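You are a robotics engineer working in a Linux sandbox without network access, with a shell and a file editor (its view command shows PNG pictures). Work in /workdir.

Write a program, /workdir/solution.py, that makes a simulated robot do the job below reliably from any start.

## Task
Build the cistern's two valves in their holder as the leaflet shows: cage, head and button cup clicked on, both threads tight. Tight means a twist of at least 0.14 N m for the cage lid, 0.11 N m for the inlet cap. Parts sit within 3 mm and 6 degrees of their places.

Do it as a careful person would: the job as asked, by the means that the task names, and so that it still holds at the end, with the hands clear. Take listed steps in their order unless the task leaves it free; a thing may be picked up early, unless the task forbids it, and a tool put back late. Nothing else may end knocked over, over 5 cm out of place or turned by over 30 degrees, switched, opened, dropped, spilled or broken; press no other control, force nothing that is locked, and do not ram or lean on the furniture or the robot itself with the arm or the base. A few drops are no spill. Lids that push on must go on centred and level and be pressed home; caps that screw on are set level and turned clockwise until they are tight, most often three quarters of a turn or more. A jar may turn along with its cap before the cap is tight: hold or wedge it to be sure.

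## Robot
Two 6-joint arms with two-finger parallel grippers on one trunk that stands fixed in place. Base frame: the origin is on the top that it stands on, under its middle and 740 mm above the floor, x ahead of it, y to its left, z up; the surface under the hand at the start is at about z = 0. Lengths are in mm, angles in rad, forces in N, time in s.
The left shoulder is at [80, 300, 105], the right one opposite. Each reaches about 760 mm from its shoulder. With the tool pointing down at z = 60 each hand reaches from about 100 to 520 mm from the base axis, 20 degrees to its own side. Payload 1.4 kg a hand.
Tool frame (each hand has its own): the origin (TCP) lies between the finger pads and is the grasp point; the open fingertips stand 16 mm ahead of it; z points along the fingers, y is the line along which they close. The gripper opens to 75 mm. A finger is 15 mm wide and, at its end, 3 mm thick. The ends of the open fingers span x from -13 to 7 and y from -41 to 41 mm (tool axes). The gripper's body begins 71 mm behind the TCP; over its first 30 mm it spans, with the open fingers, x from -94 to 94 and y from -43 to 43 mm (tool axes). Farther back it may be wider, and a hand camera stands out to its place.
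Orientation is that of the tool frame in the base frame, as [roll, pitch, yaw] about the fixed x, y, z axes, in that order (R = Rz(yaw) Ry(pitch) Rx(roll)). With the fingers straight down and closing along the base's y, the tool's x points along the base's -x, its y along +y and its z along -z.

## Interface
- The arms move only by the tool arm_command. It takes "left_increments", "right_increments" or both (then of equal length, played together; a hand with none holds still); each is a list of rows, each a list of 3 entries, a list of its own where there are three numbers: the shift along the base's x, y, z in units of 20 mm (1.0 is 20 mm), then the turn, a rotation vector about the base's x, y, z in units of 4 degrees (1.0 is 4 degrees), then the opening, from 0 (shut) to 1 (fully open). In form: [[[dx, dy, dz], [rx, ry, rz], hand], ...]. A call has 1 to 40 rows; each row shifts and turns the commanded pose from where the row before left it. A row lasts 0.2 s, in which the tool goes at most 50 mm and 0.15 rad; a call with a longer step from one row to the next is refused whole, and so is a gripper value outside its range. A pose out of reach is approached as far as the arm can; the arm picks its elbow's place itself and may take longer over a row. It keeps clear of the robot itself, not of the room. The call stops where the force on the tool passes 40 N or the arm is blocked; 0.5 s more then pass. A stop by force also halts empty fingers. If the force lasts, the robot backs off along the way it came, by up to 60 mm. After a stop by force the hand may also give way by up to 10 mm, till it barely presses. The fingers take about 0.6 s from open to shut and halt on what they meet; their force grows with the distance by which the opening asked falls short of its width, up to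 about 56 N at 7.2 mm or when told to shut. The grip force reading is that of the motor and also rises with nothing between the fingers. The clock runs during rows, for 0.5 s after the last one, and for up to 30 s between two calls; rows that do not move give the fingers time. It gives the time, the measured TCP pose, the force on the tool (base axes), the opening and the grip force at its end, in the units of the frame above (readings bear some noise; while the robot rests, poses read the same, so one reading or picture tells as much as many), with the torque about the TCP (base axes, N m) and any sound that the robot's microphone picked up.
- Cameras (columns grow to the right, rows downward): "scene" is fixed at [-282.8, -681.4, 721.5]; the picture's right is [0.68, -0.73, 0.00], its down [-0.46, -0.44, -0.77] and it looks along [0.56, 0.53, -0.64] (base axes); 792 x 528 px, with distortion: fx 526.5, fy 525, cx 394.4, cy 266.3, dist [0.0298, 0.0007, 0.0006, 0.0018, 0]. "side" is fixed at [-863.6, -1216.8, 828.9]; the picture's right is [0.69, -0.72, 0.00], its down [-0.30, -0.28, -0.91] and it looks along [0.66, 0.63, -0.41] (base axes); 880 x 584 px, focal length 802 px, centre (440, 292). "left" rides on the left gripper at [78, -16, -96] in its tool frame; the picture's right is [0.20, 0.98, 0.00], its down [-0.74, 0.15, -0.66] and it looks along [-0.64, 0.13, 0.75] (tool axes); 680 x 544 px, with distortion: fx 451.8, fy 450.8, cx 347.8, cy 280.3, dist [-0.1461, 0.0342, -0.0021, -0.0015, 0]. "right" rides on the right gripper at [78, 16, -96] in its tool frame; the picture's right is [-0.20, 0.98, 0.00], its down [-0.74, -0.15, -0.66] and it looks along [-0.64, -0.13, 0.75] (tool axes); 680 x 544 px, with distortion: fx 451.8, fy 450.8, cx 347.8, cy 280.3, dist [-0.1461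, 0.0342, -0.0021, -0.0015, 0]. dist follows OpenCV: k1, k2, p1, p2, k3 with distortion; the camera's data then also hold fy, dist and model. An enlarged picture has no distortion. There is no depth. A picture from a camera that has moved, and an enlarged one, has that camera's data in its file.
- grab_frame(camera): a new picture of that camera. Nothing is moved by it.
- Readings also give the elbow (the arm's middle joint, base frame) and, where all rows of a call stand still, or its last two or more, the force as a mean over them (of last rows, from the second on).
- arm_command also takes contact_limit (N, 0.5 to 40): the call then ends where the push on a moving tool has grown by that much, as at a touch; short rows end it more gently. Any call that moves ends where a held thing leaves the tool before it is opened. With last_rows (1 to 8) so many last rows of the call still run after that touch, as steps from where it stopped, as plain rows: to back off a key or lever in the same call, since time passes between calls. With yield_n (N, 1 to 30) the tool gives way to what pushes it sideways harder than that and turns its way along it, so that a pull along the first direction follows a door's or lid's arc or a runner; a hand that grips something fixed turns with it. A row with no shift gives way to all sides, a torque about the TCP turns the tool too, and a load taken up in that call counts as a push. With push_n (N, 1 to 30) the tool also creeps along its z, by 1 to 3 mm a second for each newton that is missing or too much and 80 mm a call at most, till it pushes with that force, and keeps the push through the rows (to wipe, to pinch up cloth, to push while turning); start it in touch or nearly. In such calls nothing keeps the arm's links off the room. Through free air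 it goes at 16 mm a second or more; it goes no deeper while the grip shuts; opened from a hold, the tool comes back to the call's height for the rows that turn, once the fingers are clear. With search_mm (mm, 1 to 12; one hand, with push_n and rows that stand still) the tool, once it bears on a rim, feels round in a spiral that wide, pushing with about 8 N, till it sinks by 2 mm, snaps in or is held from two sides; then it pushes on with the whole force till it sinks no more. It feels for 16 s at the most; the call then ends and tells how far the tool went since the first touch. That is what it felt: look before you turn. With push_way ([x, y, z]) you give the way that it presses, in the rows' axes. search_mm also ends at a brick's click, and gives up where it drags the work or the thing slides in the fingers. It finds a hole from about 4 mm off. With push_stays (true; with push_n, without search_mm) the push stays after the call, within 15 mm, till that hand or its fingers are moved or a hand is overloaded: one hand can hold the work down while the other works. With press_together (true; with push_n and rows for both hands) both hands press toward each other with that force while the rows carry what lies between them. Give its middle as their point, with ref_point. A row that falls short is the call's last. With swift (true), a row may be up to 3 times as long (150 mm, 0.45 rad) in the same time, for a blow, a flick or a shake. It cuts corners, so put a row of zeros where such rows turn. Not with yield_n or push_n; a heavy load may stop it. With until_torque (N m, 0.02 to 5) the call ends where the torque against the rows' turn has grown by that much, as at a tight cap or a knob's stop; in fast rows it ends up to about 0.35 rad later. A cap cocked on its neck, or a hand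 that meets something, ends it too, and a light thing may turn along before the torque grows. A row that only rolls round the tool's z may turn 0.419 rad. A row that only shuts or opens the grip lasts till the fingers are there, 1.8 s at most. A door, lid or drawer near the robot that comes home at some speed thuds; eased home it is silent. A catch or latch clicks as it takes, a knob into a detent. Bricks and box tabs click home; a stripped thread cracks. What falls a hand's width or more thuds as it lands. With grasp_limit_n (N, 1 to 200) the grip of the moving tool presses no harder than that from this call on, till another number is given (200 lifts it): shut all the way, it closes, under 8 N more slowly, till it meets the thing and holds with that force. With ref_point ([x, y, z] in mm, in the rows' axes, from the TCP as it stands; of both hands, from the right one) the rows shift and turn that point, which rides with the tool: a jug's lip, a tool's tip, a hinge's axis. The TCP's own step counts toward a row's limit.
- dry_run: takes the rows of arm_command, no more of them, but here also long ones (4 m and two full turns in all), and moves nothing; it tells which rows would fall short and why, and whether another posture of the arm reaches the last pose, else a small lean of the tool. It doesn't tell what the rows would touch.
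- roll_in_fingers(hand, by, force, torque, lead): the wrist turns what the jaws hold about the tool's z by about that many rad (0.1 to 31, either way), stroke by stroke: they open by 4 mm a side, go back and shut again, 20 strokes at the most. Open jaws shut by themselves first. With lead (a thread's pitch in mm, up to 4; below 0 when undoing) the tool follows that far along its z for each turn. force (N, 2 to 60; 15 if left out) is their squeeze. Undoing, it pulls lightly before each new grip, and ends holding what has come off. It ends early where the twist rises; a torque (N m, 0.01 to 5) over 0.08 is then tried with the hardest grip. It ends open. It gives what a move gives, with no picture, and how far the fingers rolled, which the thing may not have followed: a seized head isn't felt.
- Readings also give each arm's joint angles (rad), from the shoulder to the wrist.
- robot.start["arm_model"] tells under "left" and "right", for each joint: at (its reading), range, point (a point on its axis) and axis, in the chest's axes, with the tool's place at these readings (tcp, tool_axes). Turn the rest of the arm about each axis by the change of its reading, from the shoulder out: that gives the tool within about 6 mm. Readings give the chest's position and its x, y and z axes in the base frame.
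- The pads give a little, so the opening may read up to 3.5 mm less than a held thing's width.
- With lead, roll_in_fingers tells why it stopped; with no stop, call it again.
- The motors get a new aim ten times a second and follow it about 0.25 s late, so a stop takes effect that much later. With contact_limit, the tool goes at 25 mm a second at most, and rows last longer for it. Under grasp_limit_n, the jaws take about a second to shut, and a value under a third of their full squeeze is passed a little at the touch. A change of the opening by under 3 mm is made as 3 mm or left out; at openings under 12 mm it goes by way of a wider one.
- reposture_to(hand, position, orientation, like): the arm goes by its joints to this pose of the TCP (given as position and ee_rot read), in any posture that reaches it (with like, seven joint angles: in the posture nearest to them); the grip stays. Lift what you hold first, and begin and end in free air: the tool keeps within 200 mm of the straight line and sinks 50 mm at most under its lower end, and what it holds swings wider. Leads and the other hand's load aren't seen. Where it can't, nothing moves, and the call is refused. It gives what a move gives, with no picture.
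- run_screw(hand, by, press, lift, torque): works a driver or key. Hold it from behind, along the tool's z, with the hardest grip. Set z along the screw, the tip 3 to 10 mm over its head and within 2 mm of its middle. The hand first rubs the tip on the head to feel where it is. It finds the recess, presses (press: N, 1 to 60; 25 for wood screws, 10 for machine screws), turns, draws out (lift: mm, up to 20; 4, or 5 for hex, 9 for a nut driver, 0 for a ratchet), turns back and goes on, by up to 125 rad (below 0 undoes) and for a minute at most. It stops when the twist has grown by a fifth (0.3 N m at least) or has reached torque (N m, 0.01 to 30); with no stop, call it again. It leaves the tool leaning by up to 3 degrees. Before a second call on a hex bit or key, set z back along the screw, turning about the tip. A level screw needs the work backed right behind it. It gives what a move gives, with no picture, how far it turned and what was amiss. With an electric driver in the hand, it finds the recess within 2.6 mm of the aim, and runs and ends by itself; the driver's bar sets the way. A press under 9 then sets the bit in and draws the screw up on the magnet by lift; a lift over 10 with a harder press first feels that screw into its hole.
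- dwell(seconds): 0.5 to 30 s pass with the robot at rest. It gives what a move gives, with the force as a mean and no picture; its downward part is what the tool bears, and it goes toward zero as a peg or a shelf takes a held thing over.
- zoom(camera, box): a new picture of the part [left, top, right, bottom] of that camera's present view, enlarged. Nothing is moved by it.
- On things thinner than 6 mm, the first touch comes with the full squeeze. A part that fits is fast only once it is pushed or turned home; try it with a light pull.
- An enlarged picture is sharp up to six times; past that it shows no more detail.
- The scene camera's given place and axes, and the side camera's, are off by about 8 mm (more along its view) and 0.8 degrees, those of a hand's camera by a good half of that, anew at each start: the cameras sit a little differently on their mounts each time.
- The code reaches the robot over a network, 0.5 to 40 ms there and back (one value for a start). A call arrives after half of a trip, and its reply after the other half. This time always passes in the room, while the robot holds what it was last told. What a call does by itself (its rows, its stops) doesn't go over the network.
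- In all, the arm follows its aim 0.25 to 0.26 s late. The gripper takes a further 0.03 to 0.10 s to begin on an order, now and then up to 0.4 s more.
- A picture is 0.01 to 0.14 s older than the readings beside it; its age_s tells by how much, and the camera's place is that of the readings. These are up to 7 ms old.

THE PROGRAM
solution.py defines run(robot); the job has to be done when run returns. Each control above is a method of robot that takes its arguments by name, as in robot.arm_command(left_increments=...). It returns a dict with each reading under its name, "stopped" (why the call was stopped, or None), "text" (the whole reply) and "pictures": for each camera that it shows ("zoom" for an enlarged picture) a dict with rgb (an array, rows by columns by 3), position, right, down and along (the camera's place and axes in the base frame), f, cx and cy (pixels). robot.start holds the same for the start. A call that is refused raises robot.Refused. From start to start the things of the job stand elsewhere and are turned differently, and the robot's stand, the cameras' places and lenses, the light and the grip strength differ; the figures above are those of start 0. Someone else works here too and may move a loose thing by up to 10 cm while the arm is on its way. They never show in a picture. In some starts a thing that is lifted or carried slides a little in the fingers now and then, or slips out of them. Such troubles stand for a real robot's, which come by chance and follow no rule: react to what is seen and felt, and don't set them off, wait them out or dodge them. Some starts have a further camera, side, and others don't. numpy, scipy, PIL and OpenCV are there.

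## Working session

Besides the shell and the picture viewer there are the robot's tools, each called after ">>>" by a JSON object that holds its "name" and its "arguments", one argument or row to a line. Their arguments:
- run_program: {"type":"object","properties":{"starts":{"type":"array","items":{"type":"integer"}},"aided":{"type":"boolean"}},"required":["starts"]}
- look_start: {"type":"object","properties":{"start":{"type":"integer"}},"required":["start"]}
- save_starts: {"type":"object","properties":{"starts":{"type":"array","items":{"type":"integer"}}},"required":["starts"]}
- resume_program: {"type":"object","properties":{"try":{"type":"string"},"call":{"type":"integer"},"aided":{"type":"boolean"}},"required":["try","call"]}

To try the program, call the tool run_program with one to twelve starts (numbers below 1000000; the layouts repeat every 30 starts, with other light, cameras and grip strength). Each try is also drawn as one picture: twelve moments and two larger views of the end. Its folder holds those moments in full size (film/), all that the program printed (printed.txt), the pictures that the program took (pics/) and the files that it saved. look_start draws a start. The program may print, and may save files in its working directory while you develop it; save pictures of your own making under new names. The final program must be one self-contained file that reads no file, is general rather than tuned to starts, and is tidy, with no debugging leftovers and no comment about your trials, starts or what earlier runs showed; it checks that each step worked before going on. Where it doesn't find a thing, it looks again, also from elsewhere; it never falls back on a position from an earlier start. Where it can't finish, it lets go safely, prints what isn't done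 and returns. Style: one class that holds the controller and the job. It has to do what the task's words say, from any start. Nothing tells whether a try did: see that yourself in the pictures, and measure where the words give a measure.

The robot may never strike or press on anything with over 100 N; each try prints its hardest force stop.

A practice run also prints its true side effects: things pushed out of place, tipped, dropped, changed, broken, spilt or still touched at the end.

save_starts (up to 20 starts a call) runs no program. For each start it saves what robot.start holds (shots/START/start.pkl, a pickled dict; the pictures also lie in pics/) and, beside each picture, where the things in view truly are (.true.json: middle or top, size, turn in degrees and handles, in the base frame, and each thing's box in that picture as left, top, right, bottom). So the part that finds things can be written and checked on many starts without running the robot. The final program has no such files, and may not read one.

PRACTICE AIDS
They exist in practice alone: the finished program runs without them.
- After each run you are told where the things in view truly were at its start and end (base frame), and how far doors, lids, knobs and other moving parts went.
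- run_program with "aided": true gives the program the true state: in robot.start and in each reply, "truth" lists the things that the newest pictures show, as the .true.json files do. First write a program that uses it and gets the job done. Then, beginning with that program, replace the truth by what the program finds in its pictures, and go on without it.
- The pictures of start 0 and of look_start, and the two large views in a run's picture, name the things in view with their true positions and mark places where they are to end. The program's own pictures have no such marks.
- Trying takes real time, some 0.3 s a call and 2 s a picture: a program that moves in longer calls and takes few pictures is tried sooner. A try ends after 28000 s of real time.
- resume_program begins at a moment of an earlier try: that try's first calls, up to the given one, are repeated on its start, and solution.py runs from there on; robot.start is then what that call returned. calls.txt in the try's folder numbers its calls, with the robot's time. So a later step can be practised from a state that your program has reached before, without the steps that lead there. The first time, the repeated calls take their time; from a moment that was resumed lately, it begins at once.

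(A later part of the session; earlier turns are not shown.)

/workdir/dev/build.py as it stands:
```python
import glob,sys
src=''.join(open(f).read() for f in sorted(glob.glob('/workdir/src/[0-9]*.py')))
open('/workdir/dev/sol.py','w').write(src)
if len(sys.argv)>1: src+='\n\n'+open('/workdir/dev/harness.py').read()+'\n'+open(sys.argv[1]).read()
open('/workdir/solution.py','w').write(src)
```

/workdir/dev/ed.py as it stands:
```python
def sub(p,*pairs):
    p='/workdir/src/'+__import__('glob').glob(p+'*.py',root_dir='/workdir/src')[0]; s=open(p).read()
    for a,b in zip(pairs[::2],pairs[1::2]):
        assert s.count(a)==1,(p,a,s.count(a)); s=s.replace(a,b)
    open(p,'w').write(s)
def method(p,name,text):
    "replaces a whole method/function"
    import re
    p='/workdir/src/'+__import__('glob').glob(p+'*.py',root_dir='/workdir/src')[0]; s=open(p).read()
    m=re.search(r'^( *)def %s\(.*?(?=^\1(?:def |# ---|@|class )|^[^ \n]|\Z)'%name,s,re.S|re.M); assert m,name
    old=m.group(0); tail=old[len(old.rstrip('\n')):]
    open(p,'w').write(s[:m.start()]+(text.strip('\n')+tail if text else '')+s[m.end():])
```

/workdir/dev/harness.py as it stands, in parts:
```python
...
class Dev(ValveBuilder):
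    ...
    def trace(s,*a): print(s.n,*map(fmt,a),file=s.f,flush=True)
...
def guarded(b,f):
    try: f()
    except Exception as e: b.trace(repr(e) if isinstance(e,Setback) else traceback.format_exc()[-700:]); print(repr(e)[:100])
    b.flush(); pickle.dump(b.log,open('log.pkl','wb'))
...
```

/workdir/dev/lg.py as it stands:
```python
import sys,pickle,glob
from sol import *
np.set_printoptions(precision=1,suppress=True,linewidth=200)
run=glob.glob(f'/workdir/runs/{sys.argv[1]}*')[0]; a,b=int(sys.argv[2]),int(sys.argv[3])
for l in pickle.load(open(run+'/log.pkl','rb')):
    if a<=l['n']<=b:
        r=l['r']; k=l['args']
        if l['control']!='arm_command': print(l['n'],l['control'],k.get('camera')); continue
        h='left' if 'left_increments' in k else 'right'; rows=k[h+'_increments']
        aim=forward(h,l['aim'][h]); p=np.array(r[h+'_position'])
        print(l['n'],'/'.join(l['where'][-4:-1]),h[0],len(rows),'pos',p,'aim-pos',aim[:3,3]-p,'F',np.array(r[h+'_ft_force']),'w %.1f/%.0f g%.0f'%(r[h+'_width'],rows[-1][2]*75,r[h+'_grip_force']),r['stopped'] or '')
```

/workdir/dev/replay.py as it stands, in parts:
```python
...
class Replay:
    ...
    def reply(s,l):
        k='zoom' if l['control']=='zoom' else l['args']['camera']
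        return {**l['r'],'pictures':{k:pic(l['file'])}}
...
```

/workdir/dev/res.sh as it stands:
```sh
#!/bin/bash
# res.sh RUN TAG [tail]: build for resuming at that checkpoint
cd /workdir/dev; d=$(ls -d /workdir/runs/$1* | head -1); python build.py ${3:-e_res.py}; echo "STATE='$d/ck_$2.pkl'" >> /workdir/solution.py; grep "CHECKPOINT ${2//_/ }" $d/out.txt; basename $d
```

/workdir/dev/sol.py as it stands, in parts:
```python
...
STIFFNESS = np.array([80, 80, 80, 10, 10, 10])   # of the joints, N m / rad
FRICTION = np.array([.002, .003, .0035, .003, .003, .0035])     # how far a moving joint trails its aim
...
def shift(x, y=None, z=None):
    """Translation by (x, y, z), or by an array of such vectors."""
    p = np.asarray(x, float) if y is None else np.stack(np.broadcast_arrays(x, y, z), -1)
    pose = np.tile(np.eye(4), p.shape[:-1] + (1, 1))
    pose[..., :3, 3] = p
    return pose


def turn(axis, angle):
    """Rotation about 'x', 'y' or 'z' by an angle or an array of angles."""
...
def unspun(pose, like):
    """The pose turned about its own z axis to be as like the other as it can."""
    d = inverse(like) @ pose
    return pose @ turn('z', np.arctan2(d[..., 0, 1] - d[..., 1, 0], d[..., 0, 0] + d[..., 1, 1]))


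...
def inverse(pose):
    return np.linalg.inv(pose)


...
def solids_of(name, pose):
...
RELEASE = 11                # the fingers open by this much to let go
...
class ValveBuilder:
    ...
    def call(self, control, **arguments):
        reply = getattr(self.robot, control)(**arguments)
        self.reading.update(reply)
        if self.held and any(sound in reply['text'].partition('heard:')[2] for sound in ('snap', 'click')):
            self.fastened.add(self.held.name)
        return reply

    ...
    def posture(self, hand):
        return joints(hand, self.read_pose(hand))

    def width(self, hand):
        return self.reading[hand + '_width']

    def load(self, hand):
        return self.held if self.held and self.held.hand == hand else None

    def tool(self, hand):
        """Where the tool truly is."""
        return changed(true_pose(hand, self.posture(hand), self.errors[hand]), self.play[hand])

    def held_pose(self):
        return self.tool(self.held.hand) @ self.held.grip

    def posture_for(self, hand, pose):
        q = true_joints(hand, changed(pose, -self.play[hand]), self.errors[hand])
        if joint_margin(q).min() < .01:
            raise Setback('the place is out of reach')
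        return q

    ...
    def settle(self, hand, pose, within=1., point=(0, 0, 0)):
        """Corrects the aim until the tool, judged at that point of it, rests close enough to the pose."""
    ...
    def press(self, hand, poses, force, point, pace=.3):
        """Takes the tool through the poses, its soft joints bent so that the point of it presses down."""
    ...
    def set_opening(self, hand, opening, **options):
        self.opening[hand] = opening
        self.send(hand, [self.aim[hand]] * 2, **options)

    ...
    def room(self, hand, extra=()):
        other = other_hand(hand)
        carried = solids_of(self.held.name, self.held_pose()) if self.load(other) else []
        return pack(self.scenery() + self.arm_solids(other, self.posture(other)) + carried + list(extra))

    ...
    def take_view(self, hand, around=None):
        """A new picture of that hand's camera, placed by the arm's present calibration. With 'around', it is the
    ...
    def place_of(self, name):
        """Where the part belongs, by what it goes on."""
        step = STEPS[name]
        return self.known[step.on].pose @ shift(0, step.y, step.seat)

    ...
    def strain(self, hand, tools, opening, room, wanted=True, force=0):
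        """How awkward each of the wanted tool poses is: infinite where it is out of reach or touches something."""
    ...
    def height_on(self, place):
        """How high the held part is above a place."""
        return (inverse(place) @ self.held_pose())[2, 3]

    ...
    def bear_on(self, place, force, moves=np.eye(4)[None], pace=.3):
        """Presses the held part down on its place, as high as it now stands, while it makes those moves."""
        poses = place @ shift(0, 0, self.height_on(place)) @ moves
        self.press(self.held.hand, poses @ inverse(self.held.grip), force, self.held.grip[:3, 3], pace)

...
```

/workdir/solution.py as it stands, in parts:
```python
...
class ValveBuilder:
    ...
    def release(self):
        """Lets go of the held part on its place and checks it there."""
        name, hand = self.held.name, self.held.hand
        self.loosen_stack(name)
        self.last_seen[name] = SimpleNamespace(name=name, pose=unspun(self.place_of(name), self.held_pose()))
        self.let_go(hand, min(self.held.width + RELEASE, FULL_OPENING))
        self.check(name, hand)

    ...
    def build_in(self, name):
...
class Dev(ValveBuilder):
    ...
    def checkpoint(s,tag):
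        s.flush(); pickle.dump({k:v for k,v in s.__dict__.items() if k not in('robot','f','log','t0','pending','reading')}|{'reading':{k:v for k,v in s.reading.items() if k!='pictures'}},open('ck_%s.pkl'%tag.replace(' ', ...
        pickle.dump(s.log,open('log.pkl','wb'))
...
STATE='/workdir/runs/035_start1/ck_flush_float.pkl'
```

```bash
cd /workdir/dev; export OMP_NUM_THREADS=1; python - <<'EOF'
from ed import *
sub('4',"if self.held and 'click' in reply['text']:","if self.held and any(sound in reply['text'].partition('heard:')[2] for sound in ('snap', 'click')):")
EOF
bash res.sh 035_start1 flush_float
```

```text
398 CHECKPOINT flush float t473 c19
035_start1
```

>>> {"name": "resume_program", "arguments": {
  "try": "035_start1",
  "call": 398
}}

```text
start 1: the program ran to its end; ended at 653 s after 167 calls; force stops 0; side effects: cv top is still touched; picture: runs/036_start1/film.png
truly, at the start (base frame, mm): large gasket middle [439.0, -8.0, 6.0], turned -25.0 degrees; valve seat middle [575.0, -87.0, 77.0], turned 14.0 degrees; flush seal middle [185.0, -280.0, 8.0], turned 12.0 degrees; lift tube middle [160.0, 65.0, 43.0], turned 37.0 degrees; flush float middle [233.0, -199.0, 18.0], turned 161.0 degrees; full flush ring middle [486.0, -188.0, 11.0], turned -62.0 degrees; half flush stud middle [74.0, -108.0, 16.0], turned 153.0 degrees; small gasket middle [216.0, -353.0, 5.0], turned 52.0 degrees; inlet riser middle [475.0, -504.0, 16.0], turned -174.0 degrees; height ring middle [242.0, -640.0, 7.0], turned -179.0 degrees; inlet float middle [286.0, -279.0, 24.0], turned 101.0 degrees; inlet diaphragm middle [467.0, -756.0, 14.0], turned 159.0 degrees; valve cage middle [204.0, -94.0, 28.0], turned 176.0 degrees; cage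 lid middle [431.0, 186.0, 14.0], turned 175.0 degrees; button cup middle [327.0, -44.0, 14.0], turned -118.0 degrees; inlet head middle [331.0, -564.0, 19.0], turned -142.0 degrees
truly, at the end (base frame, mm): large gasket middle [390.0, -256.0, 46.0], turned -82.0 degrees; valve seat middle [390.0, -255.0, 95.0], turned 0.0 degrees; flush seal middle [389.0, -256.0, 77.0], turned -19.0 degrees; lift tube middle [389.0, -256.0, 128.0], turned -28.0 degrees; flush float middle [389.0, -256.0, 107.0], turned 95.0 degrees; full flush ring middle [486.0, -188.0, 11.0], turned -62.0 degrees; half flush stud middle [74.0, -108.0, 16.0], turned 153.0 degrees; small gasket middle [390.0, -390.0, 45.0], turned 35.0 degrees; inlet riser middle [391.0, -391.0, 114.0], turned 0.0 degrees; height ring middle [391.0, -391.0, 112.0], turned -174.0 degrees; inlet float middle [391.0, -391.0, 143.0], turned 32.0 degrees; inlet diaphragm middle [392.0, -391.0, 232.0], turned -170.0 degrees; valve cage middle [390.0, -255.0, 119.0], turned 152.0 degrees; cage lid middle [431.0, 186.0, 14.0], turned 175.0 degrees; button cup middle [327.0, -44.0, 14.0], turned -118.0 degrees; inlet head middle [392.0, -391.0, 211.0], turned -158.0 degrees
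KeyError('threads')
```

```bash
cd /workdir; cut -c1-200 runs/036*/out.txt | tail -80
```

```text
454   lower 0 [ 5.  -0.2 11.7] 40.30
455   lower 4 [-0.3  0.5 10.4] 40.30
456   lower 8 [-2.2  0.   5.7] 40.30
457   lower 5.63 [ 0.4 -0.6  4.8] 40.30
458   press 10.13 4.03 [ 0.8  0.4 10.3]
459   press 14.13 1.71 [ 1.1  0.5 13.1]
460   press 18.13 -3.11 [ 0.3  0.  16. ]
461 TEXT heard: snap
461   press 22.13 -9.95 [ 0.2 -0.9 18.4]
463 down 1.05 0.00
467 check 0.67 0.69
467   off deg[ 0.3 -0.4 -0. ] mm[-0.6  0.4  0.8]
467 CHECKPOINT inlet head t536 c8
467 plan valve cage cost 1.1 right h70 t65 open 75 rest None
474 gripped 55.20 56.00 49.80
476  held r 0.75 dg 0.5d 1.5 
479  held r 0.55 lz 0.55 dg 1.1d 3.3 off 0.6d 1.5 -2.2 133.8
484  held r 0.56 lz 0.53 dg 0.2d 0.7 off 0.1d -1.2 -1.7 115.5
488  held r 0.54 lz 0.53 dg 0.1d 0.2 off 0.0d -1.4 -0.2 115.7
491  held r 0.53 lz 0.53 dg 0.0d 0.1 off 0.0d -1.5 -0.1 115.7
492   lower 0 [ -0.4  -0.4 109.1] 55.00
493   lower 0 [ -1.1  -0.6 102.6] 55.00
494   lower 0 [-1.3 -0.6 87.1] 55.00
495   lower 0 [-1.4 -0.5 71.7] 55.00
496   lower 0 [-1.2 -0.4 55.4] 55.00
497   lower 0 [-1.5 -1.  39.9] 55.00
498   lower 0 [-0.7 -0.5 24.3] 55.00
499   lower 0 [-0.2 -0.3  8.5] 55.00
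500   lower 0 [0.6 2.3 0.7] 55.00
501   lower 0.00 [1.1 1.4 1. ] 55.00
502   press 4.50 0.31 [ 0.2 -2.2  2.9]
503   press 8.50 -0.64 [ 0.5 -1.   6.8]
504   press 12.50 -2.23 [ 1.2  0.5 12.4]
505   press 16.50 -4.44 [ 1.1  0.7 15.3]
506 TEXT heard: snap
506   press 20.50 -9.42 [ 2.5  1.  18.5]
508 down 0.35 0.00
512 check 0.71 0.74
512   off deg[-0.6 -0.7 -0. ] mm[ 1.7  0.3 -0.7]
512 CHECKPOINT valve cage t590 c18
512 plan inlet diaphragm cost 1.0 right h21 t45 open 36 rest None
522 gripped 9.90 12.00 10.90
524  held r 0.69 dg 1.0d 4.2 
527  held r 0.71 lz 0.76 dg 0.5d 2.0 off 0.8d 3.4 -1.1 35.6
531  held r 0.66 lz 0.73 dg 0.3d 0.1 off 0.3d -1.4 -1.3 16.6
534  held r 0.68 lz 0.72 dg 0.1d 0.1 off 0.2d -0.3 -0.4 17.0
535   lower 0 [-0.8 -0.6 11.9] 9.90
536   lower 0 [-0.5  0.2  6. ] 9.90
537   lower 0 [ 0.5 -0.8  2. ] 9.90
537 down 2.03 2.50
541 check 0.68 0.61
541   off deg[0.7 0.2 0. ] mm[ 0.1 -0.4  1.3]
541 CHECKPOINT inlet diaphragm t628 c23
541 plan inlet cap cost 2.6 right h8 t45 open 69 rest None
550 gripped 44.10 45.00 19.30
552  held r 0.79 dg 0.0d 0.6 
555  held r 0.75 lz 0.78 dg 0.4d 0.5 off 0.7d -2.3 -3.9 49.3
561  held r 0.79 lz 0.76 dg 0.1d 0.2 off 0.2d -0.5 -0.7 30.6
562   lower 0 [ 0.3 -0.4 25.1] 44.10
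563   lower 0 [ 0.1 -1.2 19.7] 44.10
564   lower 0 [ 0.3 -0.4  6. ] 44.10
565   lower 0.00 [2.7 0.1 5.9] 44.10
565 CHECKPOINT thread inlet cap t653 c26
565 Traceback (most recent call last):
  File "solution.py", line 2008, in guarded
    try: f()
         ~^^
  File "solution.py", line 2017, in job
    if name not in b.built: b.build_in(name); b.checkpoint(name)
                            ~~~~~~~~~~^^^^^^
  File "solution.py", line 1945, in build_in
    self.insert()
    ~~~~~~~~~~~^^
  File "solution.py", line 1845, in insert
    self.screw_on(place)
    ~~~~~~~~~~~~~^^^^^^^
  File "solution.py", line 1863, in screw_on
    raise KeyError('threads')
KeyError: 'threads'
```

View /workdir/runs/036_start1/film.png

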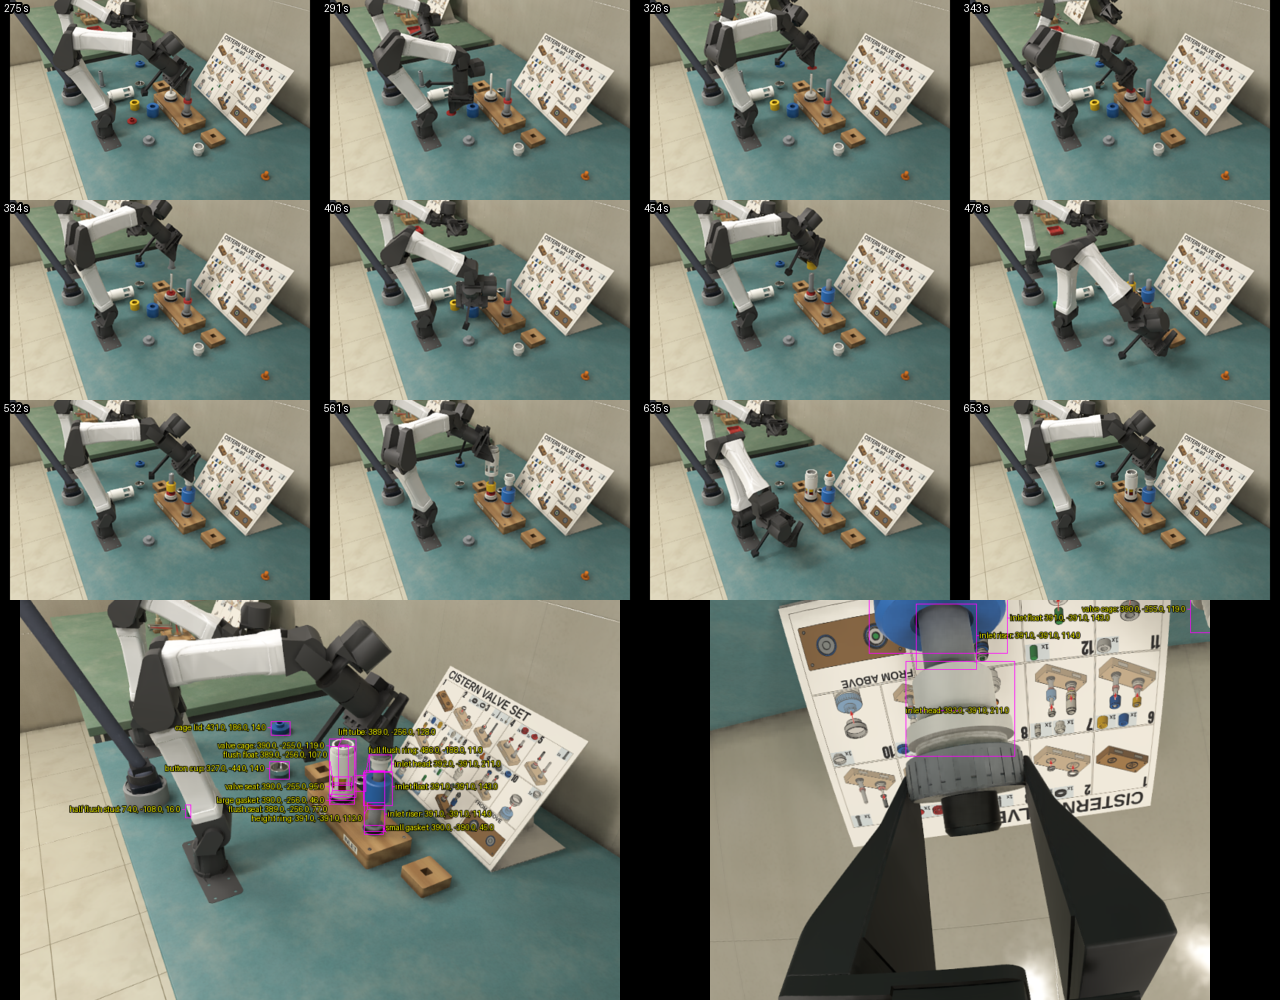

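```bash
cd /workdir/dev; python lg.py 036 555 566; python - <<'EOF'
import pickle
l=pickle.load(open('/workdir/runs/036_start1/log.pkl','rb'))[-1]
print(l['r']['text'])
EOF
```

```text
555 zoom left
556 line_up/carry_to/glide r 2 pos [ 384.2 -390.8  268.1] aim-pos [0.3 2.2 0.1] F [ 0.1 -0.2  1.5] w 44.1/0 g19 
557 line_up/carry_to/settle r 1 pos [ 384.9 -388.8  267.5] aim-pos [0.5 2.  1. ] F [-0.5  0.1 -1.9] w 44.1/0 g19 
558 line_up/carry_to/settle r 1 pos [ 385.2 -389.3  267.9] aim-pos [0.6 1.9 1.1] F [0.4 0.2 0.3] w 44.1/0 g19 
559 line_up/carry_to/settle r 1 pos [ 385.8 -389.   269.7] aim-pos [ 0.8  1.7 -0.1] F [-0.9  0.7 -0.8] w 44.1/0 g19 
560 grab_frame right
561 zoom left
562 lower/carry_to/glide r 1 pos [ 386.4 -389.2  264.2] aim-pos [-0.1  1.8  1.1] F [ 2.2 -2.1  1.7] w 44.1/0 g19 
563 lower/carry_to/glide r 1 pos [ 386.1 -390.   258.8] aim-pos [0.2 2.5 1.1] F [ 1.6 -0.6  1.6] w 44.1/0 g19 
564 lower/carry_to/glide r 3 pos [ 386.4 -389.5  245.2] aim-pos [-0.   1.9 -0.8] F [ 0.1 -0.7  1.2] w 44.1/0 g20 
565 lower/carry_to/glide r 2 pos [ 388.4 -389.5  245. ] aim-pos [-2.   1.6 -7.3] F [ 0.8 -0.1  3.7] w 44.1/0 g19 
t: 652.7
left_position: [322.1, -38.4, 288.1]
left_ee_rot: [-1.637, -0.166, -3.11]
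left_ft_force: [0.1, -0.2, 1.2]
left_moment: [0.0, 0.0, -0.01]
left_width: 4.2
left_grip_force: 0.1
left_joint angles: [0.515, 0.04, 0.0, 2.042, -0.384, 0.539, 1.625]
left_elbow: [87.0, 285.1, 369.1]
right_position: [388.4, -389.5, 245.0]
right_ee_rot: [3.121, 0.838, -3.128]
right_ft_force: [0.8, -0.1, 3.7]
right_moment: [0.04, 0.08, -0.02]
right_width: 44.1
right_grip_force: 19.1
right_joint angles: [-0.382, -0.229, 0.0, 1.721, 0.857, 1.26, -0.276]
right_elbow: [22.9, -285.0, 362.1]
right joints allow a turn about the tool's z of: [2.443, -1.745]
chest position: [0.1, -0.0, 105.0]
chest axes: [[1.0, 0.0, 0.0], [0.0, 1.0, 0.0], [0.0, 0.0, 1.0]]
```

```bash
cd /workdir/dev; export OMP_NUM_THREADS=1; cat > e_thr.py <<'EOF'
def thread_test(b,strokes,grip=20,step=12,push=3):
    held=b.held; hand,name=held.hand,held.name
    place=unspun(b.place_of(name),b.held_pose())
    angles=np.radians(np.arange(-120,121,6))
    opening=held.width+RELEASE
    tools=place@turn('z',angles)@shift(0,0,2)@inverse(held.grip)
    free=np.isfinite(b.strain(hand,tools,opening,b.room(hand,solids_of(name,place))))
    b.trace('free',''.join('#' if f else '.' for f in free))
    lo=-np.cumprod(free[19::-1]).sum()*6; hi=np.cumprod(free[21:]).sum()*6
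    lo=max(lo,-90); hi=min(hi,lo+120)
    b.trace(lo,hi); now=0; total=0
    for k in range(strokes):
        while now-step>=lo:
            b.bear_on(place,push,turn('z',np.radians([now-step/2,now-step])),1); now-=step; total+=step
            q=b.posture(hand); d=b.aim[hand]-b.lead[hand]-q
            pose=b.held_pose(); tool=b.tool(hand)
            dq=(b.posture_for(hand,pose@turn('z',-.01)@inverse(held.grip))-b.posture_for(hand,tool))/.01
            rel=inverse(place)@pose
            M=np.array(b.reading[hand+'_moment']); F=np.array(b.reading[hand+'_ft_force'])
            Mz=(M+np.cross(tool[:3,3]-pose[:3,3],F)/1000)[2]
            b.trace(total,now,'lag %.1f'%(np.degrees(np.arctan2(rel[1,0],rel[0,0]))-now),rel[:3,3],'T %.2f Tf %.2f Mz %.2f'%((STIFFNESS*d*dq).sum(),(STIFFNESS*FRICTION*abs(dq)).sum(),Mz),F,np.degrees(d).round(1).tolist(),'w',b.width(hand))
        if k==strokes-1: break
        h=b.height_on(place)
        b.bear_on(place,0,turn('z',np.radians([now])))
        b.set_opening(hand,opening)
        b.press(hand,place@turn('z',np.radians(np.arange(now+6,hi+1,6)))@shift(0,0,h)@inverse(held.grip),0,held.grip[:3,3],1); now=hi
        b.settle(hand,place@turn('z',np.radians(now))@shift(0,0,h)@inverse(held.grip),1.2)
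        b.set_opening(hand,0,grasp_limit_n=grip); b.trace('regrip',b.width(hand),b.reading[hand+'_grip_force'])
        b.take_view(hand)
    b.set_opening(hand,opening); b.take_view(hand)
def run(robot):
    b=Dev(robot,STATE)
    guarded(b,lambda: thread_test(b,7))
EOF
bash res.sh 036_start1 thread_inlet_cap e_thr.py
```

```text
565 CHECKPOINT thread inlet cap t653 c26
036_start1
```

>>> {"name": "resume_program", "arguments": {
  "try": "036_start1",
  "call": 565
}}

```text
start 1: the program ran to its end; ended at 767 s after 101 calls; force stops 0; side effects: none; picture: runs/037_start1/film.png
truly, at the start (base frame, mm): large gasket middle [439.0, -8.0, 6.0], turned -25.0 degrees; valve seat middle [575.0, -87.0, 77.0], turned 14.0 degrees; flush seal middle [185.0, -280.0, 8.0], turned 12.0 degrees; lift tube middle [160.0, 65.0, 43.0], turned 37.0 degrees; flush float middle [233.0, -199.0, 18.0], turned 161.0 degrees; full flush ring middle [486.0, -188.0, 11.0], turned -62.0 degrees; half flush stud middle [74.0, -108.0, 16.0], turned 153.0 degrees; small gasket middle [216.0, -353.0, 5.0], turned 52.0 degrees; inlet riser middle [475.0, -504.0, 16.0], turned -174.0 degrees; height ring middle [242.0, -640.0, 7.0], turned -179.0 degrees; inlet float middle [286.0, -279.0, 24.0], turned 101.0 degrees; inlet diaphragm middle [467.0, -756.0, 14.0], turned 159.0 degrees; valve cage middle [204.0, -94.0, 28.0], turned 176.0 degrees; cage lid middle [431.0, 186.0, 14.0], turned 175.0 degrees; button cup middle [327.0, -44.0, 14.0], turned -118.0 degrees; inlet head middle [331.0, -564.0, 19.0], turned -142.0 degrees
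truly, at the end (base frame, mm): large gasket middle [390.0, -256.0, 46.0], turned -82.0 degrees; valve seat middle [390.0, -255.0, 95.0], turned 0.0 degrees; flush seal middle [389.0, -256.0, 77.0], turned -19.0 degrees; lift tube middle [389.0, -256.0, 128.0], turned -28.0 degrees; flush float middle [388.0, -256.0, 107.0], turned 96.0 degrees; full flush ring middle [486.0, -188.0, 11.0], turned -62.0 degrees; half flush stud middle [74.0, -108.0, 16.0], turned 153.0 degrees; small gasket middle [390.0, -390.0, 45.0], turned 35.0 degrees; inlet riser middle [390.0, -390.0, 114.0], turned -4.0 degrees; height ring middle [390.0, -391.0, 112.0], turned -177.0 degrees; inlet float middle [390.0, -390.0, 143.0], turned 29.0 degrees; inlet diaphragm middle [389.0, -390.0, 231.0], turned 118.0 degrees; valve cage middle [390.0, -255.0, 119.0], turned 151.0 degrees; cage lid middle [431.0, 186.0, 14.0], turned 175.0 degrees; button cup middle [327.0, -44.0, 14.0], turned -118.0 degrees; inlet head middle [390.0, -390.0, 211.0], turned 130.0 degrees
```

```bash
cd /workdir; cut -c1-200 runs/037*/out.txt | tail -90
```

```text
565 free .......#####################.............
565 -78 42
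566 12 -12 lag 0.5 [ 1.1 -0.4  5.1] T 0.47 Tf 0.16 Mz 0.09 [-1.5  0.5  0.2] [0.4, 0.3, 1.1, 2.5, 0.9, 0.5] w 44.10
567 24 -24 lag 0.5 [ 0.7 -0.2  4.9] T 0.34 Tf 0.17 Mz 0.02 [-1.3  0.2  1.6] [0.3, 0.7, 0.7, 2.8, 0.4, 0.5] w 44.10
568 36 -36 lag 0.4 [0.3 0.1 5. ] T 0.41 Tf 0.25 Mz 0.10 [-0.3 -0.3  1.2] [0.1, 1.0, 0.4, 2.9, -0.2, 0.4] w 44.10
569 48 -48 lag 0.5 [ 0.5 -0.5  4.8] T 0.71 Tf 0.32 Mz 0.06 [-1.4 -1.4  1.3] [0.4, 0.9, 0.5, 2.6, -0.1, 0.6] w 44.10
570 60 -60 lag 0.3 [ 0.9 -0.2  5. ] T 0.54 Tf 0.40 Mz 0.07 [-2.  -0.9  1.3] [0.2, 0.8, 0.5, 2.1, -0.7, 0.5] w 44.10
571 72 -72 lag 0.4 [ 1.2 -0.5  4.8] T 0.96 Tf 0.48 Mz 0.08 [-3.6 -1.   0.5] [0.3, 0.9, 0.3, 1.8, -1.0, 0.8] w 44.10
575 regrip 44.10 16.70
577 84 30 lag 0.1 [ 0.5 -1.2  5.7] T 0.54 Tf 0.43 Mz 0.04 [-2.1  0.   1.5] [0.1, 0.4, 0.9, 1.2, 1.3, 0.3] w 44.10
578 96 18 lag 0.4 [ 0.9 -0.6  5.7] T 0.96 Tf 0.35 Mz 0.05 [ 2.1 -1.7  5.3] [0.2, 0.2, 1.3, 1.4, 1.3, 0.5] w 44.10
579 108 6 lag 0.5 [ 1.1 -1.3  5.6] T 0.69 Tf 0.28 Mz 0.09 [ 2.6 -1.5  3.9] [0.4, 0.3, 1.2, 2.1, 1.2, 0.7] w 44.10
580 120 -6 lag 0.5 [ 1.4 -0.3  5.3] T 0.27 Tf 0.20 Mz 0.09 [-1.   0.4  1.6] [0.1, 0.5, 0.9, 2.7, 0.7, 0.5] w 44.10
581 132 -18 lag 0.4 [ 1.4 -0.8  5.4] T 0.33 Tf 0.13 Mz 0.04 [ 0.7 -0.2  2.5] [0.3, 0.5, 1.0, 2.7, 0.5, 0.5] w 44.10
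582 144 -30 lag 0.3 [ 1.  -1.3  5.2] T 0.39 Tf 0.21 Mz 0.09 [-2.  -0.1  0.1] [0.4, 0.7, 0.7, 2.9, 0.1, 0.5] w 44.10
583 156 -42 lag 0.6 [ 1.3 -1.5  5.2] T 0.75 Tf 0.28 Mz 0.06 [-0.9 -0.4  0.8] [0.5, 0.9, 0.4, 3.0, -0.0, 0.9] w 44.10
584 168 -54 lag 0.5 [ 1.3 -1.6  5.1] T 0.78 Tf 0.36 Mz 0.06 [-1.6  0.1  2. ] [0.4, 0.8, 0.5, 2.6, -0.5, 0.9] w 44.10
585 180 -66 lag 0.4 [ 1.  -1.6  5. ] T 0.78 Tf 0.44 Mz 0.09 [-1.8 -2.1 -0.2] [0.5, 0.8, 0.5, 2.0, -0.8, 0.9] w 44.10
586 192 -78 lag 0.1 [ 0.9 -1.8  5. ] T 0.34 Tf 0.51 Mz 0.09 [-2.5 -0.8  0.7] [0.5, 0.7, 0.6, 1.2, -1.2, 0.6] w 44.10
590 regrip 43.90 17.80
592 204 30 lag 0.2 [ 0.2 -1.4  5.2] T 0.38 Tf 0.43 Mz 0.08 [ 1.4 -1.8  6.1] [0.3, 0.5, 0.7, 1.3, 1.6, 0.5] w 43.90
593 216 18 lag 0.4 [ 0.5 -0.6  4.8] T 0.37 Tf 0.35 Mz 0.09 [ 1.6 -1.   4.6] [0.1, 0.5, 0.9, 1.8, 1.2, 0.5] w 43.90
594 228 6 lag 0.4 [ 0.6 -1.2  4.8] T 0.57 Tf 0.28 Mz 0.08 [ 1.2 -1.4  5.8] [0.4, 0.5, 1.0, 2.2, 1.3, 0.6] w 43.90
595 240 -6 lag 0.5 [ 0.4 -0.5  4.9] T 0.34 Tf 0.20 Mz 0.05 [ 0.9 -1.4  5.5] [0.3, 0.7, 0.8, 2.6, 0.9, 0.6] w 43.90
596 252 -18 lag 0.7 [ 0.9 -1.4  5. ] T 0.67 Tf 0.12 Mz 0.08 [-0.6  0.2  3.2] [0.7, 0.6, 0.9, 2.7, 1.1, 0.8] w 43.90
597 264 -30 lag 0.5 [ 1.2 -1.9  4.6] T 0.52 Tf 0.20 Mz 0.07 [-1.7 -0.7 -0.6] [0.7, 0.4, 1.1, 2.5, 0.7, 0.8] w 43.90
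598 276 -42 lag 0.6 [ 0.5 -1.   4.6] T 0.85 Tf 0.28 Mz 0.11 [-1.8 -0.5  0.8] [0.4, 1.1, 0.3, 3.0, -0.0, 0.8] w 43.90
599 288 -54 lag 0.4 [ 1.1 -1.7  4.4] T 0.52 Tf 0.36 Mz 0.06 [-1.9 -1.1 -0.2] [0.5, 0.7, 0.7, 2.3, -0.3, 0.8] w 43.90
600 300 -66 lag 0.3 [ 1.  -1.5  4.7] T 0.31 Tf 0.44 Mz 0.02 [ 3.7 -0.5  5.6] [0.4, 0.7, 0.7, 1.7, -0.9, 0.7] w 43.90
601 312 -78 lag 0.5 [ 0.3 -1.5  4.2] T 2.18 Tf 0.51 Mz 0.12 [-2.2 -0.8  3. ] [0.4, 1.3, -0.2, 1.9, -1.0, 1.2] w 43.90
607 regrip 44.10 17.70
609 324 30 lag 0.2 [ 0.3 -1.3  3.7] T 0.86 Tf 0.43 Mz 0.09 [ 2.5 -1.5  5. ] [0.6, 0.3, 0.9, 1.0, 2.1, 0.6] w 44.10
610 336 18 lag 0.5 [1.1 0.4 3.6] T 0.44 Tf 0.35 Mz 0.04 [-1.3  0.1  3.6] [0.3, 0.4, 0.8, 2.0, 1.9, 0.3] w 44.10
611 348 6 lag 0.5 [1.2 0.  3.4] T 0.51 Tf 0.28 Mz 0.06 [ 1.1 -0.2  3.7] [0.4, 0.4, 0.9, 2.4, 1.6, 0.4] w 44.10
612 360 -6 lag 0.4 [1.5 0.1 3.4] T 0.22 Tf 0.20 Mz 0.08 [ 1.3 -1.4  3.9] [0.3, 0.8, 0.4, 3.2, 1.1, 0.2] w 44.10
613 372 -18 lag 0.4 [1.6 0.3 3.6] T 0.24 Tf 0.13 Mz 0.05 [ 1.7 -2.   6.3] [0.2, 0.8, 0.5, 3.3, 0.5, 0.3] w 44.10
614 384 -30 lag 0.7 [ 1.9 -0.5  3.2] T 0.69 Tf 0.21 Mz 0.07 [-0.2 -0.4  2. ] [0.5, 0.9, 0.3, 3.4, 0.6, 0.7] w 44.10
615 396 -42 lag 0.8 [ 2.2 -1.   3.2] T 1.26 Tf 0.28 Mz 0.04 [0.2 0.  4. ] [0.5, 1.2, -0.1, 3.8, 0.2, 1.0] w 44.10
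616 408 -54 lag 0.7 [ 1.9 -0.9  3.3] T 1.41 Tf 0.36 Mz 0.11 [ 1.3 -0.3  3.7] [0.5, 1.2, 0.0, 3.2, -0.2, 1.0] w 44.10
617 420 -66 lag 0.4 [ 1.4 -2.1  3. ] T 1.92 Tf 0.44 Mz 0.04 [-2.7 -1.5  0.2] [0.6, 1.3, -0.2, 2.8, -0.8, 1.0] w 44.10
618 432 -78 lag 0.4 [ 1.  -1.9  2.8] T 2.94 Tf 0.51 Mz 0.07 [-0.9 -1.6  1.4] [0.5, 1.5, -0.6, 2.4, -1.1, 1.2] w 44.10
622 regrip 44.10 17.00
624 444 30 lag 0.3 [1.  0.5 2.5] T 0.15 Tf 0.43 Mz 0.08 [ 1.5 -1.   4.3] [-0.0, 0.5, 0.7, 1.5, 1.6, 0.2] w 44.10
625 456 18 lag 0.5 [1.2 0.5 2.4] T 0.42 Tf 0.35 Mz 0.05 [ 1.7 -0.5  3.2] [0.0, 0.4, 0.9, 1.9, 1.4, 0.4] w 44.10
626 468 6 lag 0.5 [ 1.7 -0.3  2.4] T 0.21 Tf 0.28 Mz 0.08 [ 2.3 -2.4  5.5] [0.3, 0.7, 0.5, 2.8, 1.5, 0.4] w 44.10
627 480 -6 lag 0.6 [2.2 0.4 2.3] T 0.38 Tf 0.20 Mz 0.06 [ 0.1 -1.   4.7] [0.2, 0.4, 0.9, 2.9, 1.1, 0.4] w 44.10
628 492 -18 lag 0.6 [ 2.2 -0.4  2.1] T 0.49 Tf 0.12 Mz 0.07 [ 0.9 -0.6  3.5] [0.5, 0.5, 0.8, 3.1, 0.9, 0.6] w 44.10
629 504 -30 lag 0.5 [ 1.9 -1.   2. ] T 0.66 Tf 0.21 Mz 0.06 [-1.  -0.4  1.4] [0.5, 0.8, 0.5, 3.3, 0.6, 0.6] w 44.10
630 516 -42 lag 0.5 [ 2.1 -1.3  2. ] T 1.03 Tf 0.28 Mz 0.03 [ 0.3 -0.8  4.9] [0.5, 1.1, 0.1, 3.5, 0.1, 0.8] w 44.10
631 528 -54 lag 0.3 [ 1.7 -2.4  2.3] T 1.31 Tf 0.36 Mz 0.07 [3.3 0.2 6.4] [0.6, 1.1, 0.1, 3.1, -0.5, 0.9] w 44.10
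632 540 -66 lag 0.3 [ 1.1 -1.5  2.1] T 1.41 Tf 0.44 Mz 0.08 [-1.2 -1.3  1. ] [0.3, 1.1, 0.0, 2.4, -1.0, 0.7] w 44.10
633 552 -78 lag 0.3 [ 0.8 -1.8  1.8] T 2.03 Tf 0.51 Mz 0.06 [-2.8 -1.1  1.1] [0.4, 1.2, -0.2, 1.9, -1.2, 1.0] w 44.10
638 regrip 44.10 17.50
640 564 30 lag 0.5 [ 1.  -1.7  0.9] T 1.10 Tf 0.43 Mz 0.11 [ 3.5 -1.6  5. ] [0.4, 0.2, 1.1, 1.0, 1.9, 0.9] w 44.10
641 576 18 lag 0.4 [ 1.  -0.3  0.8] T 0.17 Tf 0.35 Mz 0.08 [ 1.  -1.7  4.6] [0.2, 0.6, 0.7, 2.1, 1.4, 0.4] w 44.10
642 588 6 lag 0.4 [ 1.6 -0.4  0.7] T 0.47 Tf 0.28 Mz 0.08 [ 1.8 -1.6  3.9] [0.3, 0.4, 0.9, 2.4, 1.3, 0.4] w 44.10
643 600 -6 lag 0.4 [ 1.4 -0.3  0.6] T 0.16 Tf 0.20 Mz 0.08 [ 2.  -1.7  4.1] [0.3, 0.8, 0.4, 3.2, 0.9, 0.4] w 44.10
644 612 -18 lag 0.5 [ 2.  -0.7  0.2] T 0.28 Tf 0.13 Mz 0.06 [-2. -1.  1.] [0.2, 0.5, 0.8, 3.0, 0.4, 0.6] w 44.10
645 624 -30 lag 0.7 [ 2.  -1.8  0.3] T 0.75 Tf 0.20 Mz 0.07 [ 0.4 -0.9  3.7] [0.7, 0.7, 0.7, 3.2, 0.8, 0.9] w 44.10
646 636 -42 lag 0.5 [ 2.3 -1.2  0.2] T 0.46 Tf 0.28 Mz 0.09 [-2.2 -0.7 -0.2] [0.4, 0.6, 0.7, 3.0, -0.2, 0.8] w 44.10
647 648 -54 lag 0.5 [ 2.2 -1.6  0.3] T 0.69 Tf 0.36 Mz 0.02 [ 1.4 -0.2  4.4] [0.4, 0.7, 0.5, 2.8, -0.6, 0.9] w 44.10
648 660 -66 lag 0.4 [ 1.3 -1.8  0.1] T 1.53 Tf 0.44 Mz 0.07 [-0.9 -2.3  1.6] [0.4, 1.1, 0.0, 2.5, -0.9, 1.0] w 44.10
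649 672 -78 lag 0.3 [ 0.9 -2.4 -0. ] T 1.35 Tf 0.51 Mz 0.09 [-2.  -2.  -0.3] [0.5, 1.0, 0.2, 1.7, -1.2, 1.0] w 44.10
653 regrip 44.10 16.80
655 684 30 lag 0.4 [ 1.   0.1 -0.8] T 0.06 Tf 0.43 Mz 0.06 [ 2.8 -1.4  4.8] [0.2, 0.6, 0.5, 1.6, 2.0, 0.4] w 44.10
656 696 18 lag 0.6 [ 1.5  0.  -1. ] T 0.60 Tf 0.35 Mz 0.05 [1.2 0.1 3.3] [0.2, 0.3, 0.9, 1.9, 1.7, 0.6] w 44.10
657 708 6 lag 0.8 [ 1.6  0.2 -1.1] T 0.58 Tf 0.28 Mz 0.08 [ 0.3 -0.8  3. ] [0.1, 0.3, 1.1, 2.2, 1.3, 0.7] w 44.10
658 720 -6 lag 0.9 [ 2.2  0.2 -1.1] T 0.38 Tf 0.20 Mz 0.18 [ 0.5 -0.2  4.4] [0.1, 0.3, 1.1, 2.7, 0.8, 0.9] w 44.10
659 732 -18 lag 1.0 [ 2.3 -1.1 -1.1] T 0.59 Tf 0.12 Mz 0.17 [ 1.7 -0.9  5.8] [0.5, 0.3, 1.1, 2.9, 0.9, 1.2] w 44.10
660 744 -30 lag 1.4 [ 2.6 -0.  -1.2] T 0.63 Tf 0.20 Mz 0.23 [ 1.4 -1.2  4.3] [0.4, 0.6, 0.7, 3.2, 0.8, 1.4] w 44.10
661 756 -42 lag 1.2 [ 2.5 -0.7 -1.3] T 0.82 Tf 0.28 Mz 0.25 [-0.1 -1.3  3.8] [0.5, 0.7, 0.5, 3.2, 0.3, 1.4] w 44.10
662 768 -54 lag 0.9 [ 2.3 -0.5 -1.6] T 0.87 Tf 0.36 Mz 0.25 [-1.7 -2.5 -0.6] [0.3, 0.8, 0.4, 2.9, -0.4, 1.2] w 44.10
663 780 -66 lag 0.9 [ 2.4 -0.2 -1.8] T 1.03 Tf 0.44 Mz 0.21 [-1.8 -1.6  2.2] [0.4, 0.8, 0.4, 2.5, -0.5, 1.3] w 44.10
664 792 -78 lag 0.5 [ 2.1 -1.5 -1.8] T 0.81 Tf 0.50 Mz 0.23 [-3.3 -0.6 -0.7] [0.7, 0.8, 0.6, 1.7, -0.7, 1.3] w 44.10
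```

```bash
cd /workdir/dev; export OMP_NUM_THREADS=1; cat > e_thr.py <<'EOF'
def thread_test(b,plan,step=12):
    held=b.held; hand,name=held.hand,held.name
    place=unspun(b.place_of(name),b.held_pose())
    angles=np.radians(np.arange(-120,121,6))
    opening=held.width+RELEASE
    tools=place@turn('z',angles)@shift(0,0,2)@inverse(held.grip)
    free=np.isfinite(b.strain(hand,tools,opening,b.room(hand,solids_of(name,place))))
    b.trace('free',''.join('#' if f else '.' for f in free))
    lo=-np.cumprod(free[19::-1]).sum()*6; hi=np.cumprod(free[21:]).sum()*6
    lo=max(lo,-90); hi=min(hi,lo+120)
    b.trace(lo,hi); now=0; total=0
    for k,(push,grip) in enumerate(plan):
        if k:
            b.bear_on(place,0,turn('z',np.radians([now])))
            h=b.height_on(place)
            b.set_opening(hand,opening)
            b.press(hand,place@turn('z',np.radians(np.arange(now+6,hi+1,6)))@shift(0,0,h)@inverse(held.grip),0,held.grip[:3,3],1); now=hi
            b.settle(hand,place@turn('z',np.radians(now))@shift(0,0,h)@inverse(held.grip),1.2)
            b.set_opening(hand,0,grasp_limit_n=grip); b.trace('regrip',b.width(hand),b.reading[hand+'_grip_force'])
        out=[]
        while now-step>=lo:
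            b.bear_on(place,push,turn('z',np.radians([now-step/2,now-step])),1); now-=step; total+=step
            pose=b.held_pose(); tool=b.tool(hand)
            M=np.array(b.reading[hand+'_moment']); F=np.array(b.reading[hand+'_ft_force'])
            out.append((M+np.cross(tool[:3,3]-pose[:3,3],F)/1000)[2])
        b.trace(total,push,grip,np.round(out,2).tolist(),'h',b.height_on(place),'g',b.reading[hand+'_grip_force'])
    b.bear_on(place,0,turn('z',np.radians([now])))
    b.set_opening(hand,opening); b.take_view(hand)
    return place
def run(robot):
    b=Dev(robot,STATE)
    b.__dict__.update(pickle.load(open('/workdir/runs/037_start1/st/653.pkl','rb')))
    def job():
        thread_test(b,[(3,20),(8,30),(14,40),(3,20),(1,8),(1,5),(3,20)])
        b.fastened.add('inlet cap'); b.release(); b.checkpoint('cap')
        b.screw_on=lambda place: (b.checkpoint('thread lid'), thread_test(b,[(3,10)]*10))
        b.build_in('cage lid')
    guarded(b,job)
EOF
bash res.sh 036_start1 thread_inlet_cap e_thr.py; echo "MAXSET=0" >> ../solution.py
```

```text
565 CHECKPOINT thread inlet cap t653 c26
036_start1
```

>>> {"name": "resume_program", "arguments": {
  "try": "037_start1",
  "call": 653
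}}

```text
start 1: the program ran to its end; ended at 857 s after 84 calls; force stops 0; side effects: none; picture: runs/038_start1/film.png
truly, at the start (base frame, mm): large gasket middle [439.0, -8.0, 6.0], turned -25.0 degrees; valve seat middle [575.0, -87.0, 77.0], turned 14.0 degrees; flush seal middle [185.0, -280.0, 8.0], turned 12.0 degrees; lift tube middle [160.0, 65.0, 43.0], turned 37.0 degrees; flush float middle [233.0, -199.0, 18.0], turned 161.0 degrees; full flush ring middle [486.0, -188.0, 11.0], turned -62.0 degrees; half flush stud middle [74.0, -108.0, 16.0], turned 153.0 degrees; small gasket middle [216.0, -353.0, 5.0], turned 52.0 degrees; inlet riser middle [475.0, -504.0, 16.0], turned -174.0 degrees; height ring middle [242.0, -640.0, 7.0], turned -179.0 degrees; inlet float middle [286.0, -279.0, 24.0], turned 101.0 degrees; inlet diaphragm middle [467.0, -756.0, 14.0], turned 159.0 degrees; valve cage middle [204.0, -94.0, 28.0], turned 176.0 degrees; cage lid middle [431.0, 186.0, 14.0], turned 175.0 degrees; button cup middle [327.0, -44.0, 14.0], turned -118.0 degrees; inlet head middle [331.0, -564.0, 19.0], turned -142.0 degrees
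truly, at the end (base frame, mm): large gasket middle [390.0, -256.0, 46.0], turned -82.0 degrees; valve seat middle [390.0, -255.0, 95.0], turned 0.0 degrees; flush seal middle [389.0, -256.0, 77.0], turned -19.0 degrees; lift tube middle [389.0, -256.0, 128.0], turned -28.0 degrees; flush float middle [388.0, -256.0, 107.0], turned 96.0 degrees; full flush ring middle [486.0, -188.0, 11.0], turned -62.0 degrees; half flush stud middle [74.0, -108.0, 16.0], turned 153.0 degrees; small gasket middle [390.0, -390.0, 45.0], turned 35.0 degrees; inlet riser middle [390.0, -390.0, 114.0], turned -4.0 degrees; height ring middle [390.0, -391.0, 112.0], turned -177.0 degrees; inlet float middle [390.0, -391.0, 143.0], turned 28.0 degrees; valve cage middle [390.0, -255.0, 119.0], turned 151.0 degrees; cage lid middle [431.0, 186.0, 14.0], turned 175.0 degrees; button cup middle [327.0, -44.0, 14.0], turned -118.0 degrees; inlet head middle [390.0, -390.0, 211.0], turned 112.0 degrees; inlet cap middle [390.0, -390.0, 234.0], turned 136.0 degrees
AttributeError("Can't get local object 'run.<locals>.job.<locals>.<lambda>'")
```

```bash
cd /workdir; cut -c1-200 runs/038*/out.txt | tail -90
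```

```text
653 free #####################....................
653 -90 0
660 84 3 20 [0.03, 0.07, 0.14, 0.22, 0.23, 0.27, 0.27] h -1.23 g 16.40
664 regrip 43.90 29.40
671 168 8 30 [0.26, 0.2, 0.2, 0.25, 0.18, 0.19, 0.27] h -2.71 g 29.60
676 regrip 43.90 38.90
683 252 14 40 [0.22, 0.26, 0.26, 0.32, 0.23, 0.26, 0.21] h -6.85 g 39.40
688 regrip 44.10 17.70
695 336 3 20 [0.22, 0.22, 0.23, 0.21, 0.22, 0.25, 0.25] h -0.26 g 17.40
699 regrip 44.50 8.40
706 420 1 8 [0.22, 0.23, 0.24, 0.25, 0.19, 0.21, 0.26] h 0.68 g 8.10
710 regrip 44.30 8.50
717 504 1 5 [0.12, 0.13, 0.09, 0.19, 0.18, 0.23, 0.11] h -1.96 g 3.70
721 regrip 43.90 19.10
728 588 3 20 [0.22, 0.23, 0.28, 0.19, 0.25, 0.24, 0.25] h -2.26 g 19.50
735 check 0.69 0.63
735   off deg[ 0.4  0.1 -0. ] mm[-0.1 -0.1  0.9]
735 CHECKPOINT cap t853 c2
735 plan cage lid cost 1.5 right h8 t45 open 75 rest None
737 else ''); s.pending.append(v); return v
    ~~~~~~^^
  File "solution.py", line 1997, in dump
    os.makedirs('st',exist_ok=True); pickle.dump({k:v for k,v in s.__dict__.items() if k not in('robot','f','log','t0','pending','reading','viewpoints','glimpses','pics0')}|{'reading':{k:v for k,v in 
                                     ~~~~~~~~~~~^^^^^^^^^^^^^^^^^^^^^^^^^^^^^^^^^^^^^^^^^^^^^^^^^^^^^^^^^^^^^^^^^^^^^^^^^^^^^^^^^^^^^^^^^^^^^^^^^^^^^^^^^^^^^^^^^^^^^^^^^^^^^^^^^^^^^^^^^^^^^^^^^^^^^^^^
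AttributeError: Can't get local object 'run.<locals>.job.<locals>.<lambda>'
```

```bash
cd /workdir/dev; export OMP_NUM_THREADS=1
python - <<'EOF'
s=open('e_thr.py').read()
s=s[:s.index('def run')]+'''
def lid(s,place):
    s.checkpoint('thread lid'); thread_test(s,[(3,10)]*9); raise KeyError('end')
Dev.screw_on=lid
def run(robot):
    b=Dev(robot,STATE)
    guarded(b,lambda: b.build_in('cage lid'))
'''
open('e_thr.py','w').write(s)
EOF
bash res.sh 038_start1 cap e_thr.py; echo "MAXSET=0" >> ../solution.py
```

```text
735 CHECKPOINT cap t853 c2
038_start1
```

>>> {"name": "resume_program", "arguments": {
  "try": "038_start1",
  "call": 735
}}

```text
start 1: the program ran to its end; ended at 1058 s after 170 calls; force stops 0; side effects: none; picture: runs/039_start1/film.png
truly, at the start (base frame, mm): large gasket middle [439.0, -8.0, 6.0], turned -25.0 degrees; valve seat middle [575.0, -87.0, 77.0], turned 14.0 degrees; flush seal middle [185.0, -280.0, 8.0], turned 12.0 degrees; lift tube middle [160.0, 65.0, 43.0], turned 37.0 degrees; flush float middle [233.0, -199.0, 18.0], turned 161.0 degrees; full flush ring middle [486.0, -188.0, 11.0], turned -62.0 degrees; half flush stud middle [74.0, -108.0, 16.0], turned 153.0 degrees; small gasket middle [216.0, -353.0, 5.0], turned 52.0 degrees; inlet riser middle [475.0, -504.0, 16.0], turned -174.0 degrees; height ring middle [242.0, -640.0, 7.0], turned -179.0 degrees; inlet float middle [286.0, -279.0, 24.0], turned 101.0 degrees; inlet diaphragm middle [467.0, -756.0, 14.0], turned 159.0 degrees; valve cage middle [204.0, -94.0, 28.0], turned 176.0 degrees; cage lid middle [431.0, 186.0, 14.0], turned 175.0 degrees; button cup middle [327.0, -44.0, 14.0], turned -118.0 degrees; inlet head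 middle [331.0, -564.0, 19.0], turned -142.0 degrees
truly, at the end (base frame, mm): large gasket middle [390.0, -256.0, 46.0], turned -82.0 degrees; valve seat middle [390.0, -255.0, 95.0], turned -2.0 degrees; flush seal middle [390.0, -255.0, 77.0], turned -21.0 degrees; lift tube middle [390.0, -255.0, 128.0], turned -30.0 degrees; flush float middle [389.0, -255.0, 107.0], turned 92.0 degrees; full flush ring middle [486.0, -188.0, 11.0], turned -62.0 degrees; half flush stud middle [74.0, -108.0, 16.0], turned 153.0 degrees; small gasket middle [390.0, -390.0, 45.0], turned 35.0 degrees; inlet riser middle [390.0, -390.0, 114.0], turned -4.0 degrees; height ring middle [390.0, -391.0, 112.0], turned -177.0 degrees; inlet float middle [390.0, -391.0, 143.0], turned 28.0 degrees; valve cage middle [390.0, -255.0, 119.0], turned 148.0 degrees; cage lid middle [390.0, -255.0, 181.0], turned -172.0 degrees; button cup middle [327.0, -44.0, 14.0], turned -118.0 degrees; inlet head middle [390.0, -390.0, 211.0], turned 112.0 degrees; inlet cap middle [390.0, -390.0, 234.0], turned 136.0 degrees
KeyError('end')
```

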